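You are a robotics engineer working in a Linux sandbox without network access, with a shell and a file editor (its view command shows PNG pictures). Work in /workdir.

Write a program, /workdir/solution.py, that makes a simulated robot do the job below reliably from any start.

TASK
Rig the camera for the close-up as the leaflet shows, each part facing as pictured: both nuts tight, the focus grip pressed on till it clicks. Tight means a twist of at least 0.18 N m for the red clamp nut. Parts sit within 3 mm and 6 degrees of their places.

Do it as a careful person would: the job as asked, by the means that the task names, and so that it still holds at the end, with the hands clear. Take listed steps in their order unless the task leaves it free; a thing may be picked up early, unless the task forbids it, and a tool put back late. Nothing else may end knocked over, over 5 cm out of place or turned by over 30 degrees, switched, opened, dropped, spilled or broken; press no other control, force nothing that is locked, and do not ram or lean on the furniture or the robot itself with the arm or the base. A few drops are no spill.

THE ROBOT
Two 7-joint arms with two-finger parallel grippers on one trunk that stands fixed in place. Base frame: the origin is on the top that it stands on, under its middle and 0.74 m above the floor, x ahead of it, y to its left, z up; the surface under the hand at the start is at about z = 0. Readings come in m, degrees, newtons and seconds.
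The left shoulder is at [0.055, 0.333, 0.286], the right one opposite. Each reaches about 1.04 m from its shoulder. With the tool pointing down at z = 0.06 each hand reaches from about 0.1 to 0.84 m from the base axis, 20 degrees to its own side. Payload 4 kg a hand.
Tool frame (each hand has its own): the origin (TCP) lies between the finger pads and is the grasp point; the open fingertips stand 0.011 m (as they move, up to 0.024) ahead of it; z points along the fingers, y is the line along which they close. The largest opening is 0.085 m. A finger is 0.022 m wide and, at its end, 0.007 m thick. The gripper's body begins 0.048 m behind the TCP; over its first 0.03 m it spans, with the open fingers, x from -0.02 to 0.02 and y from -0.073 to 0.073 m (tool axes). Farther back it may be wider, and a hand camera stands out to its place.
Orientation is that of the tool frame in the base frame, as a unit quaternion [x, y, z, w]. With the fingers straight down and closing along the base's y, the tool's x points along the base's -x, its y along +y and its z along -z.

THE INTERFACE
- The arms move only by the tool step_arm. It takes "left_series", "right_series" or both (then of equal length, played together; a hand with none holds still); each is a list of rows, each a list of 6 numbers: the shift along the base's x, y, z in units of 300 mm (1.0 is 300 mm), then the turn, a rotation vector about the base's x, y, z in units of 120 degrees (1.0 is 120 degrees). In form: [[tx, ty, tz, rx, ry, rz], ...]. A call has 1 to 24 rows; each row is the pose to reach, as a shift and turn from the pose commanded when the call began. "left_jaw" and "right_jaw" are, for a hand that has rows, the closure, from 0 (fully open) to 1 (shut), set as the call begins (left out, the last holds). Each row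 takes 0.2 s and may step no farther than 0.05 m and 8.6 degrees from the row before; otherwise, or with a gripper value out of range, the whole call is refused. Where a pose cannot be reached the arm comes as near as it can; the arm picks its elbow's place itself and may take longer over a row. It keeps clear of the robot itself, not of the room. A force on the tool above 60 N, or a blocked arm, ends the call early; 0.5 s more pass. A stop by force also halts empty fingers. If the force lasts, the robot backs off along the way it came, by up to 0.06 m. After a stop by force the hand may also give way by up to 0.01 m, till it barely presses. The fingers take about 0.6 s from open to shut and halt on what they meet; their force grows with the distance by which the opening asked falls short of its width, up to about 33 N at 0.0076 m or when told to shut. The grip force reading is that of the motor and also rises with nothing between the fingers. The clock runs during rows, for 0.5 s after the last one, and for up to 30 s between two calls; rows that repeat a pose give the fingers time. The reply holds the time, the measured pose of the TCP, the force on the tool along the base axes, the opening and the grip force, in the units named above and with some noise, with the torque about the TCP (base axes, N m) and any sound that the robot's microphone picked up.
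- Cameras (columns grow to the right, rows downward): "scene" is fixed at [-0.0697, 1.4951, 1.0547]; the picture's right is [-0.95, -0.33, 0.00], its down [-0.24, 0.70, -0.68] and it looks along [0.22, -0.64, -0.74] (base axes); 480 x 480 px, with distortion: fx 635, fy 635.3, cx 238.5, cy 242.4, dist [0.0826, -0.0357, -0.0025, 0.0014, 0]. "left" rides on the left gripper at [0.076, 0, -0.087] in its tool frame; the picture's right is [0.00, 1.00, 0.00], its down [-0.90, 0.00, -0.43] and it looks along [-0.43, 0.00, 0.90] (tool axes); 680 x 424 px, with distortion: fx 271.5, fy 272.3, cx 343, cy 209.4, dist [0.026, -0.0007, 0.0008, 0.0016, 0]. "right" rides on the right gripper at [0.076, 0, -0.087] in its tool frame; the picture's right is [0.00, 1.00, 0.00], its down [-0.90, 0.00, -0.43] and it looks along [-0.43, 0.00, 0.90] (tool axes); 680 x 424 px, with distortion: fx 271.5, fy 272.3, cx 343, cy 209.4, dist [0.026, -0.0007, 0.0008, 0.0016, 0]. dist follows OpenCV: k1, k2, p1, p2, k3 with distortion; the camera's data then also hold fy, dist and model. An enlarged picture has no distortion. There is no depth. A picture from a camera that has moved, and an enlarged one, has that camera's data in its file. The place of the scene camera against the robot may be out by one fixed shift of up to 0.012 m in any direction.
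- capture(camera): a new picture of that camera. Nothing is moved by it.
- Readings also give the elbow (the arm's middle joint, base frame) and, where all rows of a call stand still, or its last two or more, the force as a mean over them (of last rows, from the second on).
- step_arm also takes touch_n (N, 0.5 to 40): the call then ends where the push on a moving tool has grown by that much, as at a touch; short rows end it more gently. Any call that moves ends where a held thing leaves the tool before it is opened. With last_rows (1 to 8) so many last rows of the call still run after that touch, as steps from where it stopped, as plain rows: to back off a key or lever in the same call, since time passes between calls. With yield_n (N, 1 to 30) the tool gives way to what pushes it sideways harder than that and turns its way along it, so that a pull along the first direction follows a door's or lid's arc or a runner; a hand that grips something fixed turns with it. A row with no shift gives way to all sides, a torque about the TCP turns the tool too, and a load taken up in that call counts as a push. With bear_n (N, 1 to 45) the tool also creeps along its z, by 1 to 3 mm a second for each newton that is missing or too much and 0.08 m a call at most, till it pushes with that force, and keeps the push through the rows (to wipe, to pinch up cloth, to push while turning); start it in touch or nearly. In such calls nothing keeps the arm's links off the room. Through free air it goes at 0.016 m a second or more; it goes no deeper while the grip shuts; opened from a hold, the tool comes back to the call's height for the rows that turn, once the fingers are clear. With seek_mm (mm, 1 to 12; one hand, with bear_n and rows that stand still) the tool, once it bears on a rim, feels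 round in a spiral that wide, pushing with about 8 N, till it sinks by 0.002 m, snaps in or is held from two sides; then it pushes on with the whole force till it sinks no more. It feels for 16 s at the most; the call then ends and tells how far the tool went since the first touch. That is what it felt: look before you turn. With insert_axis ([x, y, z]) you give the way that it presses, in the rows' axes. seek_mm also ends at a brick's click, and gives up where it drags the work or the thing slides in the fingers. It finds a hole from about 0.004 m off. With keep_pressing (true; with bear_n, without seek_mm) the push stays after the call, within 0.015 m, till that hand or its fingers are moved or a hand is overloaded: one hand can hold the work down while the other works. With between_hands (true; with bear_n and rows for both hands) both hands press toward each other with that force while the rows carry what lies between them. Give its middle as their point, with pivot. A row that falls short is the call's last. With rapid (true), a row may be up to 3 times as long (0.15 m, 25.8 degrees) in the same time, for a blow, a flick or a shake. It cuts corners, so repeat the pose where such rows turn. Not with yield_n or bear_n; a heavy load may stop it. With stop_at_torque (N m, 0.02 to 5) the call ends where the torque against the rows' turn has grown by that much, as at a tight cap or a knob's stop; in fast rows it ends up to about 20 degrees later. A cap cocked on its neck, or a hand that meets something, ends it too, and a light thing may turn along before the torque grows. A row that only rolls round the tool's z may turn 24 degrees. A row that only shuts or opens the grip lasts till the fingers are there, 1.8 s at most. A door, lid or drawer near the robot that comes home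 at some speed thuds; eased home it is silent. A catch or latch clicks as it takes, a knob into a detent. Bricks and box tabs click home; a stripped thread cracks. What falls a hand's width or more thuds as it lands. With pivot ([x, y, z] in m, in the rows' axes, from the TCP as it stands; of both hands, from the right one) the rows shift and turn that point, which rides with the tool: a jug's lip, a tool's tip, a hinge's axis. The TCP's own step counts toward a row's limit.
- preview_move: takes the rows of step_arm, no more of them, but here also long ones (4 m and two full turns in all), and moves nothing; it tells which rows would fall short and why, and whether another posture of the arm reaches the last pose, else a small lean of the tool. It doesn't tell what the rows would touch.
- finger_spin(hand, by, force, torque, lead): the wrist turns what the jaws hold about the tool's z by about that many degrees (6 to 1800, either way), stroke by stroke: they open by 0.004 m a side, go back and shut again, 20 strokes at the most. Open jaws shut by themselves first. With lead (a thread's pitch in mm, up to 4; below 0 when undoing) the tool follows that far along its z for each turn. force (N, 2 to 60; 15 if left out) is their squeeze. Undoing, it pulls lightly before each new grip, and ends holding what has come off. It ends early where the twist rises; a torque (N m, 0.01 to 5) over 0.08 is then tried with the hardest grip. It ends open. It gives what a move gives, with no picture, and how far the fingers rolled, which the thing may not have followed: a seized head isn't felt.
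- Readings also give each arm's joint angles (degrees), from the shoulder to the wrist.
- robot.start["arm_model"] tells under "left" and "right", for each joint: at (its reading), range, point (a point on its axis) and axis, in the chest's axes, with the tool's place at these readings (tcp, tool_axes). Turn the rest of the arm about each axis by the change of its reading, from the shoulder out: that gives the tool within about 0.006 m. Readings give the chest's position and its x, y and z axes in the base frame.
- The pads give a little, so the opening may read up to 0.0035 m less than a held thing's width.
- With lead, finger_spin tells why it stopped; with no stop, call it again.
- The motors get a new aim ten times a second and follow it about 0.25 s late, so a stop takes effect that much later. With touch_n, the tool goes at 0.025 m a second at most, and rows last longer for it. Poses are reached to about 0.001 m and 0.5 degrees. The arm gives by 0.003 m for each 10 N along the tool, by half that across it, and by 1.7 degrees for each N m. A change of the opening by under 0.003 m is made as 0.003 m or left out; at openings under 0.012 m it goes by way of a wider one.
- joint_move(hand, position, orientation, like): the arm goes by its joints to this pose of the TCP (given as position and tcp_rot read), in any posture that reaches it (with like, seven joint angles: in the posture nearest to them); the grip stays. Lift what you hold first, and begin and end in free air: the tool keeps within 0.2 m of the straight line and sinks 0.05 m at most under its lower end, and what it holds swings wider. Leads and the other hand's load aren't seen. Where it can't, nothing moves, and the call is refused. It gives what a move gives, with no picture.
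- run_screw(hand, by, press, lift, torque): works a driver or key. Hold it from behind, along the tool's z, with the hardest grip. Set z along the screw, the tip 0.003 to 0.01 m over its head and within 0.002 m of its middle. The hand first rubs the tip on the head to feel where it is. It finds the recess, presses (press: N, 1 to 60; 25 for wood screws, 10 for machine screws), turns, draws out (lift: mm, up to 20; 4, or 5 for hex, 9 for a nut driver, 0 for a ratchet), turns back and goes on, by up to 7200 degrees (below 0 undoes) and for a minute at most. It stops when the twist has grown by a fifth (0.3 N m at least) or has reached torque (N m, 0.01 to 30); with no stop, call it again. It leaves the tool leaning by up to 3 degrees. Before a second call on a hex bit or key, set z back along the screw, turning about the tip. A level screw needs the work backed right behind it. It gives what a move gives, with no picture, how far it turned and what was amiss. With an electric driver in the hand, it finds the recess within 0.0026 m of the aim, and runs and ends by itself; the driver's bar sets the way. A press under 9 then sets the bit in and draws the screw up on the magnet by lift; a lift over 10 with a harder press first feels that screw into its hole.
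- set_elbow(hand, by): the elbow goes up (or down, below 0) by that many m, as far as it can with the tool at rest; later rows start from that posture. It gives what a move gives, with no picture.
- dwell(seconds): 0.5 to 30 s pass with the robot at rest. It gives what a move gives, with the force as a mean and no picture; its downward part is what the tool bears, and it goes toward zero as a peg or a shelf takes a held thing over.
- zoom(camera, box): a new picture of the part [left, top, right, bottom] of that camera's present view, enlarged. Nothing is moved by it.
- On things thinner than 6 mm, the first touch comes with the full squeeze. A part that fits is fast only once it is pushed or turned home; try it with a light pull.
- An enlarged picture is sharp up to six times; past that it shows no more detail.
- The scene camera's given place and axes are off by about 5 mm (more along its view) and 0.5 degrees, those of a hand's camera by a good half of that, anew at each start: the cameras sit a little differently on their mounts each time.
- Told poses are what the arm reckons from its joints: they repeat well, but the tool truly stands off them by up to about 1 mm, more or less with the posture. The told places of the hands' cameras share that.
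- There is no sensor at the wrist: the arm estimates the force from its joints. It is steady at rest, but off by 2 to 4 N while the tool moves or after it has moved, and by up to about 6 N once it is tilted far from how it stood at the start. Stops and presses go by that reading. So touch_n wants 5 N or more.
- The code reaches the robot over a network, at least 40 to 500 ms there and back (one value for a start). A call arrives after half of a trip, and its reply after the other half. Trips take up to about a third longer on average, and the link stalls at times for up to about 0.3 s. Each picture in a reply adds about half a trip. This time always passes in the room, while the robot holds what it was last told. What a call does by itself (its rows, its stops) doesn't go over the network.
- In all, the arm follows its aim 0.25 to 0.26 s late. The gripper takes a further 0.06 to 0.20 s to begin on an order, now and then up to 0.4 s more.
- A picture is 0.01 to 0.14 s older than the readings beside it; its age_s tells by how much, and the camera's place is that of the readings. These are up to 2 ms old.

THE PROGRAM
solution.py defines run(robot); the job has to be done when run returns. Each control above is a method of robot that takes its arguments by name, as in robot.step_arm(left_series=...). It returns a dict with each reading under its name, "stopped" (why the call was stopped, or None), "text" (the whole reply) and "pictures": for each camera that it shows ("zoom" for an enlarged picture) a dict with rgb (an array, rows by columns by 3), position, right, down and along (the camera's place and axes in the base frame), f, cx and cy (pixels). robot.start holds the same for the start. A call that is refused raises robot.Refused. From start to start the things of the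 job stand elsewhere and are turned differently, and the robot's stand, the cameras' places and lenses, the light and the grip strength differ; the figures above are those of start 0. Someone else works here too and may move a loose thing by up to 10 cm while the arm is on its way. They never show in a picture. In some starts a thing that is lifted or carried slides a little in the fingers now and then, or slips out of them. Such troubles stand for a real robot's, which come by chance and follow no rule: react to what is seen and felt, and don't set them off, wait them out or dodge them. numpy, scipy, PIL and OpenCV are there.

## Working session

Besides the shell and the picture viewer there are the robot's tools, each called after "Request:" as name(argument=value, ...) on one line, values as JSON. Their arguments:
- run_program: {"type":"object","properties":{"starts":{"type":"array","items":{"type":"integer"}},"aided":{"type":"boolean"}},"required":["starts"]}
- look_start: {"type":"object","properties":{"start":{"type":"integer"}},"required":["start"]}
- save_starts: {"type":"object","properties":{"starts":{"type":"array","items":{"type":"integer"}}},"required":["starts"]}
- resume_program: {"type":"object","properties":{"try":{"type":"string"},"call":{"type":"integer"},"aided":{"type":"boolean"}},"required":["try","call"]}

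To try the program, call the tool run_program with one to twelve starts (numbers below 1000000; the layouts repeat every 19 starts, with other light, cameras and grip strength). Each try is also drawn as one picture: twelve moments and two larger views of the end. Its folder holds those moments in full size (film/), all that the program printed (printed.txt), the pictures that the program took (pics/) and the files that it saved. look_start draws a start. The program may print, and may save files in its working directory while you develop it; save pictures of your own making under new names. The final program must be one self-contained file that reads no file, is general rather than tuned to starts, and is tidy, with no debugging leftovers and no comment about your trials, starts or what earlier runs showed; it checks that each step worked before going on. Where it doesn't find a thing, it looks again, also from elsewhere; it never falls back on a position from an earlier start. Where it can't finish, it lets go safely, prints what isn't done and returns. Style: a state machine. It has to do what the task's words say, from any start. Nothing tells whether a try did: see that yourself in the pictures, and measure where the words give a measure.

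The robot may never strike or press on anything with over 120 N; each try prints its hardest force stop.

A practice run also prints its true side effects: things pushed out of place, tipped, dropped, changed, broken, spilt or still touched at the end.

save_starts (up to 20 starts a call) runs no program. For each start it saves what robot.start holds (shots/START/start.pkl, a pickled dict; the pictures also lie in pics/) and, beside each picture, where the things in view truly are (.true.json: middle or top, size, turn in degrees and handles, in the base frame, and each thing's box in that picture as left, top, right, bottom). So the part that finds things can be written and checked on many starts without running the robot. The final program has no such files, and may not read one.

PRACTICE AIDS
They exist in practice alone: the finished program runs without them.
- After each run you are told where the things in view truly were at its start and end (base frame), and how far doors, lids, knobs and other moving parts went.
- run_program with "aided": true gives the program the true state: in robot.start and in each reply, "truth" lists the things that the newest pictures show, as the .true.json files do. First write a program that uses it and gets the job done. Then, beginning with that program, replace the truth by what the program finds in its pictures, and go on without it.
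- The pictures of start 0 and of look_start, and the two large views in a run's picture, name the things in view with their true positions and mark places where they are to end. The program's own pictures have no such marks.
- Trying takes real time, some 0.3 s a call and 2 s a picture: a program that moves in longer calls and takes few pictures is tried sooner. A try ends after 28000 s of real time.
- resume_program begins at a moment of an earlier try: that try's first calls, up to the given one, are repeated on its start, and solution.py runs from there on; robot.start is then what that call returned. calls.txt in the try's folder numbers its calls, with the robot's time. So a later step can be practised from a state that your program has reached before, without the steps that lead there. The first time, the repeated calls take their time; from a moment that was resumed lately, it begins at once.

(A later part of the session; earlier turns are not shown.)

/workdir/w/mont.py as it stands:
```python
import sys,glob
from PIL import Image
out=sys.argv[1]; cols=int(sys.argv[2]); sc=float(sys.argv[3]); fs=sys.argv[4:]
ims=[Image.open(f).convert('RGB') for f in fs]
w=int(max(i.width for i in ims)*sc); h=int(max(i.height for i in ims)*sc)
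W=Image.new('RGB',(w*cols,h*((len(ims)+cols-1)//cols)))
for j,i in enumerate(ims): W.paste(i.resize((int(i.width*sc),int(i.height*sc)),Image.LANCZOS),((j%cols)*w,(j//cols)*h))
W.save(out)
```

```bash
cd /workdir; cat w/src/80_job.py; cat w/dbg.py w/build.sh; cat /tmp/cfg.py; cat /tmp/e1.py; cat w/show.py w/t_plan.py w/t_map.py
```

```text
# ---------------------------------------------------------------- the job

HOSTS = {host for _, host, _ in LEAFLET}
TOUCH = 7.0


class Job(Pilot):
    """The state machine; each state is a method that returns the next state."""

    def __init__(self, robot):
        super().__init__(robot)
        self.fitted = {}
        self.step, self.move = None, None
        self.examined = set()
        self.setbacks = {}
        self.attempts = 0

    def run(self):
        state = self.survey
        while state:
            try:
                state = state()
            except Setback as setback:
                print(f'{state.__name__}: {setback}')
                self.setbacks[self.step] = self.setbacks.get(self.step, 0) + 1
                state = self.recover if self.setbacks[self.step] < 4 else None

    def survey(self):
        self.fold()
        views = self.tour(FIRST_STOPS)
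        shape = SHAPES['sled']
        guess = Sweep(views, (0.2, -0.1), (0.5, 0.8), 0.17).search(shape, np.eye(4), 360, 1)[0][1]
        frame, self.arm.correction = calibrate(alone(shape), guess, views, self.arm.correction, 8 * MM)
        if judge(shape, frame, views).score < KINDS['sled'].proof:
            raise Setback('the sled is not in sight')
        self.bench.things.append(Thing('sled', frame))
        self.make_room()
        views += self.tour(MORE_STOPS)
        self.travel(tool_pose((frame[0, 3] + 0.05, frame[1, 3], SURVEY_HEIGHT), 180, (0, 30)))
        views.append(self.look())
        self.calibrate_on(self.bench.sled, views)
        self.bench.map_table(self.bench.recognise_all(views))
        return self.choose

    def choose(self):
        self.step = next((step for step in range(len(LEAFLET)) if step not in self.fitted), None)
        if self.step is None:
            return self.finish
        kind, host, place = LEAFLET[self.step]
        parts = [part for part in self.bench.all_of(kind) if part not in self.fitted.values()]
        if not parts:
            return self.search
        host, seat = self.bench.all_of(host)[0], shift(np.array(place) * MM)
        moves = [move for move in (self.planner.plan(part, host, seat) for part in parts) if move]
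        if not moves:
            raise Setback(f'no hand can take the {kind}')
        self.move = min(moves, key=lambda move: move.cost)
        self.part = self.move.part
        self.use(self.move.arm)
        if not self.arm.calibrated:
            self.calibrate_on(self.bench.sled if self.move.host else self.part)
        return self.inspect

    def search(self):
        views = self.tour(FIRST_STOPS + MORE_STOPS, 60)
        self.bench.recognise_all(views)
        if self.bench.missing(LEAFLET[self.step][0]):
            raise Setback(f'the {LEAFLET[self.step][0]} is not in sight')
        return self.choose

    def inspect(self):
        move, part, views = self.move, self.part, []
        hover = raised(part.frame @ move.grasp.tool, BACK_OFF, move.entry.way)
        if KINDS[part.kind].period:
            roll = self.arm.posture(hover)[0][6] * self.arm.sign
            side = self.planner.vantage(self.arm, part.centre, 0.11, yaw_and_lean(hover)[0] + math.copysign(90, roll))
            if side is not None:
                self.travel(side, FULL_OPENING)
                views.append(self.look_at(part, 0.02))
        self.travel(hover, move.entry.opening)
        views.append(self.look_at(part, 0.02))
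        verdict, frame = self.bench.best_match(part.kind, part.frame, views, 8 * MM, self.bench.solids(part))
        note('inspect', verdict, apart(frame, part.frame), frame[:3, 3])
        if verdict.score < 0.3:
            self.bench.things.remove(part)
            raise Setback(f'the {part.kind} is not where it was')
        turned = apart(frame, part.frame)[1]
        part.put(frame)
        entry = self.planner.entry(self.arm, part, frame, move.grasp)
        if turned > 30 or not entry:
            return self.choose
        move.entry = entry
        return self.grasp

    def grasp(self):
        move, arm = self.move, self.arm
        tool = self.part.frame @ move.grasp.tool
        self.follow(between(arm.tool, raised(tool, BACK_OFF - 0.01, move.entry.way), 0.03), move.entry.opening)
        self.follow(between(arm.tool, tool, 0.005), touch_n=TOUCH)
        note('at grasp', difference(arm.tool, tool) * 1e3)
        arm.set_width(0)
        note('gripped', arm.width, arm.reading('grip_force'), difference(arm.tool, tool) * 1e3)
        if not -4.5 * MM < arm.width - move.grasp.width < 1.5 * MM or arm.width < MM:
            raise Setback(f'the fingers did not close on the {self.part.kind}')
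        self.held = inverse(move.grasp.tool)
        held, verdict = self.measure_load(self.look_at_load(), 3 * MM, GRIPPED_SLACK)
        note('in hand', verdict, difference(self.held, held) * 1e3)
        self.held = held
        top = raised(arm.tool, move.entry.straight)
        self.follow(between(arm.tool, top, 0.008) + between(top, raised(top, BACK_OFF / 2, move.entry.way), 0.02))
        self.attempts = 0
        return self.carry

    def seat_tool(self, height):
        """The tool's pose that holds the part this high over its goal."""
        return raised(self.move.goal, height) @ inverse(self.held)

    def mouth(self):
        return KINDS[self.part.kind].guide * MM if self.move.host else 0.0

    def carry(self):
        self.travel(self.seat_tool(self.mouth() + 0.02))
        return self.align

    def align(self):
        for height, reach in ((0.02, 5 * MM), (0.005, 2 * MM)):
            self.settle(self.seat_tool(self.mouth() + height))
            held, verdict = self.measure_load(self.look_at_load(), reach, CARRIED_SLACK)
            note('carried', verdict, difference(self.held, held) * 1e3, self.arm.width)
            if apart(held, self.held)[0] > MM or apart(held, self.held)[1] > 1.5:
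                self.held = held
            if self.move.host:
                before = self.bench.sled.frame
                points = self.move.goal[:3, 3] + np.array([both(0.06), both(0.06), (-0.02, 0.03)]).T
                share = self.measure_assembly([self.look(apply(self.move.goal, SURROUNDS))], reach)
                note('assembly', share, difference(before, self.bench.sled.frame) * 1e3)
        self.settle(self.seat_tool(self.mouth() + 0.004))
        return self.insert

    def insert(self):
        traits, mouth = KINDS[self.part.kind], self.mouth()
        drop = traits.drop * MM if self.move.host else 0.0
        entered = self.seat_tool(max(mouth - 0.006, drop))
        poses = between(self.arm.tool, entered, 0.0015) + between(entered, self.seat_tool(drop), 0.003)
        stopped = self.arm.play(poses, touch_n=TOUCH)
        left = self.arm.tool[2, 3] - self.seat_tool(drop)[2, 3]
        note('inserted', stopped, difference(self.seat_tool(drop), self.arm.tool) * 1e3, self.arm.reading('wrist_force'))
        if self.move.host and self.part.kind in ('nut', 'grip'):
            return self.tighten if self.part.kind == 'nut' else self.press
        if left < 1.8 * MM:
            return self.release
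        self.attempts += 1
        self.follow(between(self.arm.tool, self.seat_tool(mouth + 0.02), 0.01))
        if self.attempts > 2:
            raise Setback(f'the {self.part.kind} does not go in')
        return self.align

    def tighten(self):
        for _ in range(6):
            reply = self.link.call('finger_spin', hand=self.arm.side, by=720, torque=0.26, lead=1.5)
            note('spin', reply['stopped'], difference(self.seat_tool(0), self.arm.tool) * 1e3, reply['text'])
            self.look(apply(self.move.goal, SURROUNDS))
            if reply['stopped']:
                break
        return self.release

    def press(self):
        stopped = self.arm.play(between(self.arm.tool, self.seat_tool(-0.012), 0.001), touch_n=30)
        note('pressed', stopped, difference(self.seat_tool(0), self.arm.tool) * 1e3, self.link.reply['text'])
        self.follow([self.seat_tool(0)])
        return self.release

    def release(self):
        self.arm.set_width(self.move.exit.opening)
        self.part.put(self.move.goal, self.move.host)
        self.held = None
        self.follow(between(self.arm.tool, raised(self.arm.tool, BACK_OFF, self.move.exit.way), 0.015))
        return self.verify if self.move.host else self.choose

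    def verify(self):
        part, move = self.part, self.move
        views = [self.look_at(part, 0.04)]
        if part.kind in HOSTS or part.kind == 'rod':
            roll = self.arm.reading('joint angles')[6] * self.arm.sign
            side = self.planner.vantage(self.arm, part.centre, 0.11, yaw_and_lean(self.arm.tool)[0] + math.copysign(90, roll))
            if side is not None:
                self.travel(side, FULL_OPENING)
                views.append(self.look_at(part, 0.04))
        before = self.bench.sled.frame
        share = self.measure_assembly(views, 3 * MM, part)
        frame = fit(alone(part.shape), move.goal, views, 4 * MM, SEATED_SLACK, self.bench.solids(part))
        verdict = judge(part.shape, frame, views, self.bench.solids(part))
        note('verify', share, difference(before, self.bench.sled.frame) * 1e3, verdict, difference(move.seat, inverse(move.host.frame) @ frame) * 1e3)
        if part.kind in HOSTS:
            part.put(frame, move.host)
        self.fitted[self.step] = part
        return self.choose

    def recover(self):
        if self.held is not None:
            return None
        self.follow(between(self.arm.tool, raised(self.arm.tool, 0.06), 0.02), min(self.arm.width + 0.015, FULL_OPENING))
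        return self.choose

    def finish(self):
        self.park()
        return None


SURROUNDS = Shape([box(both(50), both(50), (-20, 25), DARK)]).corners


def run(robot):
    Job(robot).run()


# ---- development harness (not part of the final program)
import os, pickle, time, re, traceback
np.set_printoptions(precision=2, suppress=True, linewidth=200)
JOB = None
START = int(re.findall(r'start(\d+)', os.getcwd())[-1])
COUNT = dict(calls=0, looks=0)
def note(*a):
    def f(v):
        if isinstance(v, Verdict): return f'[e{v.edges:.2f} c{v.colours:.2f} x{v.extent:.1f} s{v.score:.2f}]'
        if isinstance(v, (float, np.floating)): return f'{v:.4f}'
        if isinstance(v, tuple): return '(' + ' '.join(f(x) for x in v) + ')'
        if isinstance(v, str): return ' | '.join(l for l in v.split('\n') if not re.match(r'(left_|right_|chest|time_s)', l))
        return str(v)
    print(f"   c{COUNT['calls']} v{COUNT['looks']}", *map(f, a), flush=True)
_call = Link.call
def call(self, name, **k):
    r = _call(self, name, **k); COUNT['calls'] += 1
    with open('log.txt', 'a') as f:
        t = ' | '.join(l for l in r['text'].split('\n') if not re.match(r'(left_|right_|chest|time_s)', l))
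        sd = JOB.arm.side
        f.write(f"{COUNT['calls']} t={self.reply['time_s']} {name} { {a: (len(b) if 'series' in a else b) for a, b in k.items()} } p={self.reply[sd+'_position']} F={self.reply[sd+'_wrist_force']} T={self.reply[sd+'_wrist_torque']} w={self.reply[sd+'_grip_width']} g={self.reply[sd+'_grip_force']} q={self.reply[sd+'_joint angles']} {t}\n")
    return r
Link.call = call
_look = Pilot.look
def look(self, *a, **k):
    v = _look(self, *a, **k); COUNT['looks'] += 1
    os.makedirs('my', exist_ok=True); n = f"my/{COUNT['looks']:03d}"
    cv2.imwrite(n + '.png', v.rgb[..., ::-1])
    th = self.bench.things
    pickle.dump((v.frame, v.f, v.centre, [self.arm.tool], dict(width=self.arm.width, side=self.arm.side, corr=self.arm.correction, held=self.held,
        part=th.index(self.part) if self.part in th else None, things=[(t.kind, t.frame, th.index(t.host) if t.host else None) for t in th],
        stands=[f for _, f in self.bench.stands], state=STATE[0], truth=self.link.reply.get('truth'))), open(n + '.pkl', 'wb'))
    return v
Pilot.look = look
STATE = ['']
def traced(name):
    f = getattr(Job, name)
    def g(self):
        STATE[0] = name
        if name == 'grasp' or name == 'inspect':
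            m = self.move
            if name == 'inspect': print(f"t={self.link.reply['time_s']:.0f} c{COUNT['calls']} v{COUNT['looks']} step {self.step} {m.part.kind} {m.arm.side} p{m.grasp.pitch} w{m.grasp.width*1e3:.0f} open {m.entry.opening*1e3:.0f}/{m.exit.opening*1e3:.0f} cost {m.cost:.1f} {'' if m.host else 'STAGE'}", flush=True)
        return f(self)
    g.__name__ = name
    setattr(Job, name, g)
for n in ('survey', 'choose', 'search', 'inspect', 'grasp', 'carry', 'align', 'insert', 'tighten', 'press', 'release', 'verify', 'recover', 'finish'):
    if hasattr(Job, n): traced(n)
_cal = Pilot.calibrate_on
def cal(self, thing, *a):
    _cal(self, thing, *a); note('calibrated', self.arm.side, thing.kind, difference(np.eye(4), self.arm.correction) * 1e3, thing.frame[:3, 3] * 1e3, yaw_of(thing.frame))
Pilot.calibrate_on = cal
def run(robot):
    global JOB, LEAFLET
    if START in STEPS: LEAFLET[:] = LEAFLET
    JOB = Job(robot)
    for s in range(len(LEAFLET)):
        if START in STEPS and s not in STEPS[START]: JOB.fitted[s] = None
    t = time.process_time()
    try: JOB.run()
    except Exception: traceback.print_exc(); print(traceback.format_exc())
    print('END', JOB.link.reply['time_s'], COUNT, 'cpu', round(time.process_time() - t), 'undone', [s for s in range(len(LEAFLET)) if s not in JOB.fitted])
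STEPS = {}
#!/bin/bash
# usage: build.sh [extra files...]
cd /workdir
cat w/src/*.py "$@" > solution.py
python3 -c "import ast;ast.parse(open('solution.py').read())"
STEPS = {9: range(0,7), 1: range(7,19)}
import os
np.set_printoptions(precision=2, suppress=True, linewidth=200)
def txt(r): return ' | '.join(l for l in r['text'].split('\n') if not l.startswith(('left_','right_','chest','time_s')) and 'joints allow' not in l)
def tool(r, s):
    f = shift(r[s+'_position']); f[:3,:3] = Rotation.from_quat(r[s+'_tcp_rot']).as_matrix(); return f
def settle_test(robot):
    link = Link(robot); L = Arm(link, 'left'); cmd = L.tool
    def go(poses, **o):
        nonlocal cmd
        rows = [np.r_[d[:3]/.3, np.degrees(d[3:])/120].tolist() for d in (difference(cmd, p) for p in poses)]
        r = link.call('step_arm', left_series=rows, **o); cmd = poses[-1]
        e = difference(cmd, L.tool); return np.r_[e[:3]*1e3, np.degrees(e[3:])], np.array(r['left_joint angles'])
    rng = np.random.default_rng(0)
    print('far', *go(between(cmd, tool_pose((0.33, cmd[1,3]-.1, 0.22), yaw_and_lean(cmd)[0]), 0.04)))
    for i in range(4): print('hold', *go([cmd]))
    for i in range(2): print('hold3', *go([cmd]*3))
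    for d in [(0,.3,0)]*6+[(0,-.3,0)]*6+[(.4,0,0)]*4+[(-.4,0,0)]*4: print('step', d, *go([raised(cmd, MM, np.array(d))]))
    for i in range(6): print('down', *go(between(cmd, raised(cmd, -.0045), .0015)))
    for i in range(4): print('downT', *go(between(cmd, raised(cmd, -.0045), .0015), touch_n=8))
    for i in range(8):
        d = rng.normal(size=3)*(.02 if i%2==0 else .002); print('rand', d*1e3, *go(between(cmd, raised(cmd, 1, d), .02))); print('  hold', *go([cmd]*2))
def nut_test(robot):
    r = robot.start
    def show(n): print(f"{n} t={r['time_s']} p={np.array(r['right_position'])*1e3} F={r['right_wrist_force']} T={r['right_wrist_torque']} w={r['right_grip_width']} q={r['right_joint angles']} {txt(r)[:300]}", flush=True)
    home = raised(tool(r, 'right'), -0.0081)
    r = robot.step_arm(right_series=[[0]*6], right_jaw=.53)
    for k in range(6):
        now = tool(r, 'right'); home = tool_pose(home[:3, 3], yaw_and_lean(now)[0])
        r = robot.step_arm(right_series=[np.r_[d[:3]/.3, np.degrees(d[3:])/120].tolist() for d in (difference(now, p) for p in between(now, home, .01))][:24]); show('home')
        robot.zoom(camera='right', box=[240,170,440,295])
        r = robot.finger_spin(hand='right', by=720 if k<3 else 90, torque=(.25,.25,.25,.25,.35,.5)[k], lead=1.5); show('spin')
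def run(robot):
    if os.getcwd().endswith('start3'): settle_test(robot)
    else: nut_test(robot)
exec(open('/workdir/w/ld.py').read())
def view(run,n):
    p=f'/workdir/runs/{run}/my/{n:03d}'; fr,f,c,bl,d=pickle.load(open(p+'.pkl','rb'))
    v=View(cv2.imread(p+'.png')[...,::-1].copy(),fr,f,c[0],c[1],[(gripper_shape(round(d['width']*1e3),1.5),bl[0])]); v.d=d; v.tool=bl[0]
    v.solids=[(SHAPES[k],(bl[0]@d['held'] if i==d['part'] and d['held'] is not None else f)) for i,(k,f,h) in enumerate(d['things'])]
    return v
def overlay(v,sc=1):
    img=cv2.resize(v.rgb,(680*sc,424*sc)) if tuple(v.size)!=(680*sc,424*sc) else v.rgb.copy()
    k=img.shape[1]/v.size[0]
    allS=v.solids+[(gripper_shape(round(v.d['width']*1e3)),v.tool)]
    for i,(sh,fr) in enumerate(allS):
        px=np.linalg.norm(apply(fr,sh.middle)-v.eye)/v.f
        p,_=sh.outline(apply(inverse(fr),v.eye),max(5*px,sh.radius/200)); p=apply(fr,p); p=p[v.inside(v.project(p))]
        p=p[~hidden(v.eye,p,allS[:i]+allS[i+1:])]
        for q in v.project(p):
            x,y=int(round((q[0]+.5)*k-.5)),int(round((q[1]+.5)*k-.5))
            img[y:y+2,x:x+2]=(255,0,255) if i==v.d['part'] else (0,255,255) if i==len(allS)-1 else (0,255,0)
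    return img
if __name__=='__main__':
    raw=sys.argv[1]=='-r'; a=sys.argv[1+raw:]; ims=[]
    for x in a:
        if not x.isdigit(): run=x; continue
        v=view(run,int(x)); im=cv2.resize(v.rgb,(680,424)) if raw else overlay(v)
        cv2.putText(im,f"{run[:3]}/{run[9:]} v{x} {v.d['state']}",(4,14),0,.5,(255,255,0)); ims.append(im)
    save('/workdir/w/a.png',grid(ims,2 if len(ims)<5 else 3))
exec(open('/workdir/w/t_map.py').read().split("if __name__")[0])
class Rob:
    def __init__(s,n): s.start=pickle.load(open(f'/workdir/shots/{n}/start.pkl','rb'))
def park(arm,y):
    az=100 if arm.side=='left' else math.degrees(math.asin(np.clip((y-0.62+0.33)/0.27,-0.87,0.77)))
    return arm.at_polar(0.3 if arm.side=='left' else .27,az,.36,az+180)
def setpose(arm,t):
    arm.link.reply={**arm.link.reply,arm.side+'_position':t[:3,3],arm.side+'_tcp_rot':Rotation.from_matrix(t[:3,:3]).as_quat()}
for s in map(int,sys.argv[1:]):
    b=bench(s); link=Link(Rob(s)); arms=[Arm(link,'left'),Arm(link,'right')]
    for a in arms: setpose(a,park(a,b.sled.frame[1,3]))
    P=Planner(b,arms); out=[]; t0=time.time(); last=arms[0]
    for kind,hk,at in LEAFLET:
        for rep in range(3):
            parts=[t for t in b.all_of(kind) if t.host is None]
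            if not parts: out.append(f'{kind}:MISSING'); break
            host=b.all_of(hk)[0]; seat=shift(np.array(at)*MM)
            ms=[m for m in (P.plan(p,host,seat) for p in parts) if m]
            if not ms:
                out.append(f'{kind}:NOPLAN({len(P.fittings(parts[0],host,seat))})'); parts[0].put(host.frame@seat,host); break
            m=min(ms,key=lambda m:m.cost); fl=''
            if m.arm is not last:
                if not P.route(last,P.rests[last],.085,b.solids()): fl+=' NOPARK'
                setpose(last,P.rests[last]); last=m.arm
            tool=m.part.frame@m.grasp.tool
            if not P.route(m.arm,raised(tool,BACK_OFF,m.entry.way),m.entry.opening,b.solids()): fl+=' NOROUTE1'
            setpose(m.arm,raised(raised(tool,m.entry.straight),BACK_OFF,m.entry.way))
            hov=raised(m.goal@m.grasp.tool,m.exit.straight+KINDS[kind].drop*MM)
            if not P.route(m.arm,hov,m.grasp.width,b.solids(m.part),(m.part.shape,inverse(m.grasp.tool))): fl+=' NOROUTE2'
            setpose(m.arm,raised(m.goal@m.grasp.tool,BACK_OFF,m.exit.way))
            if m.cost>.9 or fl or not m.host: out.append(f"{kind}:{m.arm.side[0]}{'' if m.host else ' STAGE'} p{m.grasp.pitch} w{m.grasp.width*1e3:.0f} c{m.cost:.1f} q{m.arm.posture(tool)[0][6]:.0f}{fl}")
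            m.part.put(m.goal,m.host)
            if m.host: break
    print(s,f'{time.time()-t0:.0f}s',' | '.join(out),flush=True)
exec(open('/workdir/w/ld.py').read())
def bench(s):
    th,st,cells,bare,cl=pickle.load(open(f'/workdir/data/bench{s}.pkl','rb'))
    b=Bench([(.06,.33),(.06,-.33)])
    b.things=[Thing(k,f) for k,f in th]; b.stands=[(SHAPES['leaflet stand'],f) for f in st]; b.cells,b.bare,b.clutter=cells,bare,cKDTree(cl)
    return b
def plot(b,s,sc=620):
    y0=b.sled.frame[1,3]
    img=np.full((int(.82*sc),int(.96*sc),3),60,np.uint8)
    P=lambda p:(int((y0+.45-p[1])*sc),int((.72-p[0])*sc))
    for c,ba in zip(b.cells,b.bare): cv2.circle(img,P(c),3,(170,170,170) if ba else (110,110,110),-1)
    for c in b.clutter.data: cv2.circle(img,P(c),2,(255,0,255),-1)
    for sh,fr in b.solids():
        for lo,hi in sh.rings:
            if sh is SHAPES['trunk'] and hi[0,2]>.3: continue
            cv2.polylines(img,[cv2.convexHull(np.array([P(p) for p in apply(fr,np.vstack([lo,hi]))]))],True,(0,0,0),1)
    for t in b.things: cv2.putText(img,t.kind[:5],P(t.centre),0,.35,(0,0,255))
    for c,r in b.free_spots(): cv2.circle(img,P(c),int(r*sc),(0,200,0),1)
    cv2.putText(img,f'{s} y={y0:.2f}',(5,15),0,.5,(255,255,0))
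    return img
if __name__=='__main__':
    save('w/a.png',grid([plot(bench(s),s) for s in map(int,sys.argv[1:])],3))
```

```bash
cd /workdir; cat runs/020_start9/printed.txt | cut -c1-420; ls runs/020_start9/pics; python3 w/mont.py w/a.png 3 0.7 runs/020_start9/pics/*zoom*.png; cat w/ld.py; cat w/t_bench.py
```

```text
home t=336.8 p=[354.4 202.7  78.2] F=[0.2, -1.3, 0.3] T=[0.15, 0.04, -0.01] w=0.0403 q=[62.3, 52.5, 3.0, 66.8, -3.0, 60.7, 3.0] 
spin t=386.6 p=[354.9 204.9  81. ] F=[-0.3, 0.7, 0.1] T=[0.01, 0.0, -0.22] w=0.0431 q=[76.4, 55.3, 32.8, 66.9, -28.6, 65.4, -161.3] fingers rolled: 720.0 | strokes: 5
home t=387.5 p=[354.1 202.7  78.2] F=[-0.6, -1.0, 0.0] T=[0.14, -0.15, -0.09] w=0.0431 q=[75.8, 55.3, 32.3, 67.3, -29.0, 65.4, -160.6] 
spin t=446.4 p=[355.2 205.2  81.7] F=[0.9, 1.3, -0.6] T=[-0.27, 0.15, -0.12] w=0.0431 q=[75.8, 54.7, 31.3, 67.3, -27.4, 64.5, -161.4] fingers rolled: 720.0 | strokes: 5
home t=447.3 p=[355.2 202.2  77.7] F=[0.1, 0.9, -1.3] T=[-0.1, 0.07, -0.07] w=0.0431 q=[75.0, 55.2, 30.9, 66.8, -27.7, 65.4, -160.9] 
spin t=506.2 p=[355.  204.5  80.6] F=[-0.2, 1.7, -0.4] T=[0.08, -0.16, -0.12] w=0.044 q=[75.4, 54.7, 30.7, 67.2, -27.0, 64.6, -161.1] fingers rolled: 720.0 | strokes: 5
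home t=507.1 p=[354.8 202.3  77.5] F=[-0.9, 0.9, -0.6] T=[0.16, -0.12, -0.1] w=0.044 q=[75.0, 54.8, 30.4, 67.6, -27.3, 64.4, -160.6] 
spin t=528.4 p=[355.2 204.4  79.3] F=[-1.3, -0.4, -2.3] T=[0.06, -0.11, 0.01] w=0.044 q=[72.3, 53.4, 23.5, 67.8, -20.9, 62.1, -134.5] fingers rolled: 90.0 | strokes: 2
home t=529.3 p=[355.  202.2  77.2] F=[-0.7, 1.1, -1.0] T=[-0.13, 0.17, -0.03] w=0.044 q=[71.6, 53.8, 23.2, 67.3, -21.2, 63.0, -134.1] 
spin t=552.6 p=[356.8 202.5  79.2] F=[0.1, 0.1, -0.6] T=[0.13, -0.06, 0.0] w=0.044 q=[69.0, 53.0, 17.7, 67.3, -16.4, 61.8, -114.7] fingers rolled: 57.0 | strokes: 3 | stopped: the twist at the wrist rose to the torque asked for
home t=553.5 p=[354.8 203.1  78.1] F=[-0.1, -0.4, 0.2] T=[0.23, 0.08, -0.03] w=0.044 q=[69.3, 53.3, 17.9, 66.8, -16.2, 62.4, -115.1] 
spin t=584.7 p=[355.3 204.7  79.1] F=[0.0, 1.2, -2.5] T=[-0.05, -0.07, -0.09] w=0.0445 q=[71.6, 53.8, 23.0, 66.8, -20.9, 63.2, -135.0] fingers rolled: 63.0 | strokes: 4 | stopped: the twist at the wrist rose to the torque asked for
222_zoom.json
222_zoom.png
226_zoom.json
226_zoom.png
230_zoom.json
230_zoom.png
234_zoom.json
234_zoom.png
237_zoom.json
237_zoom.png
241_zoom.json
241_zoom.png
import glob, pickle, json, os, sys, time
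src=''.join(open(f).read() for f in sorted(glob.glob('/workdir/w/src/*.py')))
exec(compile(src,'/tmp/all.py','exec')); open('/tmp/all.py','w').write(src)
np.set_printoptions(precision=3,suppress=True,linewidth=170)
def load(path, width=85):
    fr,f,c,bl=pickle.load(open(path+'.pkl','rb'))[:4]
    return View(cv2.imread(path+'.png')[...,::-1].copy(),fr,f,c[0],c[1],[(gripper_shape(width,1.5),b) for b in bl])
def survey(s): return [load(p[:-4]) for p in sorted(glob.glob(f'/workdir/data/{s}/s*.png'))]+[load(f'/workdir/data/{s}/leaf')]
NAMES={'camera sled':'sled','carbon rod':'rod','rod clamp':'clamp','film camera':'camera','macro lens':'lens','filter hood':'hood','orange lens filter':'orange','green lens filter':'green','memory cartridge':'cartridge','camera battery':'battery','accessory bar':'bar','little monitor':'monitor','camera microphone':'microphone','camera floodlight':'floodlight','white diffuser':'diffuser'}
def truth(s):
    out=[]
    for f in glob.glob(f'/workdir/shots/{s}/pics/*.true.json'):
        for t in json.load(open(f))['things']:
            n=NAMES.get(t['name'])
            if not n: continue
            sh=SHAPES[n]; fr=pose(*t['centre'],t['yaw'])@shift(-sh.middle)
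            if n not in('rod','lens'): fr[2,3]=0.004 if n in('green','orange','diffuser','cartridge') else 0
            if not any(m==n and np.linalg.norm(g[:3,3]-fr[:3,3])<.005 for m,g in out): out.append((n,fr))
    return out
def draw(img,v,shape,fr,col=(0,255,0),sc=1):
    p,_=shape.outline(apply(inverse(fr),v.eye),shape.radius/60)
    for q in v.project(apply(fr,p)):
        x,y=int(round((q[0]+.5)*sc-.5)),int(round((q[1]+.5)*sc-.5))
        if 0<=x<img.shape[1] and 0<=y<img.shape[0]: img[y,x]=col
    return img
def save(path,img): cv2.imwrite(path,np.ascontiguousarray(img[...,::-1]))
def grid(ims,cols):
    ims=list(ims)+[np.zeros_like(ims[0])]*(-len(ims)%cols)
    return np.vstack([np.hstack(ims[i:i+cols]) for i in range(0,len(ims),cols)])
exec(open('/workdir/w/ld.py').read())
for s in map(int,sys.argv[1:]):
    V=survey(s);T=truth(s);t0=time.time()
    sled,corr=pickle.load(open(f'data/cal{s}.pkl','rb'))
    b=Bench([(.06,.33),(.06,-.33)])
    for v in V: v.frame=v.frame@corr; v.blockers+=b.robot
    b.things.append(Thing('sled',sled))
    sw=b.recognise_all(V); t1=time.time(); b.map_table(sw)
    msg=[]
    for t in b.things:
        P=KINDS[t.kind].period or 1
        d=[(np.linalg.norm(t.frame[:3,3]-g[:3,3]),abs(wrap((yaw_of(t.frame)-yaw_of(g))*360/P))*P/360) for m,g in T if m==t.kind]
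        if d and (min(d)[0]>.004 or min(d)[1]>3): msg.append(f'{t.kind} {min(d)[0]*1e3:.0f}mm {min(d)[1]:.0f}deg')
        if t.kind=='nut' and t.frame[1,3]-sled[1,3]<-.4: msg.append('LID')
    print(s,'missing',[k for k in KINDS if b.missing(k)],msg,'leaflet',b.stands[0][1][:2,3],round(yaw_of(b.stands[0][1]),1),f'{t1-t0:.0f}s {time.time()-t1:.1f}s',flush=True)
    pickle.dump(([(t.kind,t.frame) for t in b.things],[f for _,f in b.stands],b.cells,b.bare,b.clutter.data),open(f'data/bench{s}.pkl','wb'))
```

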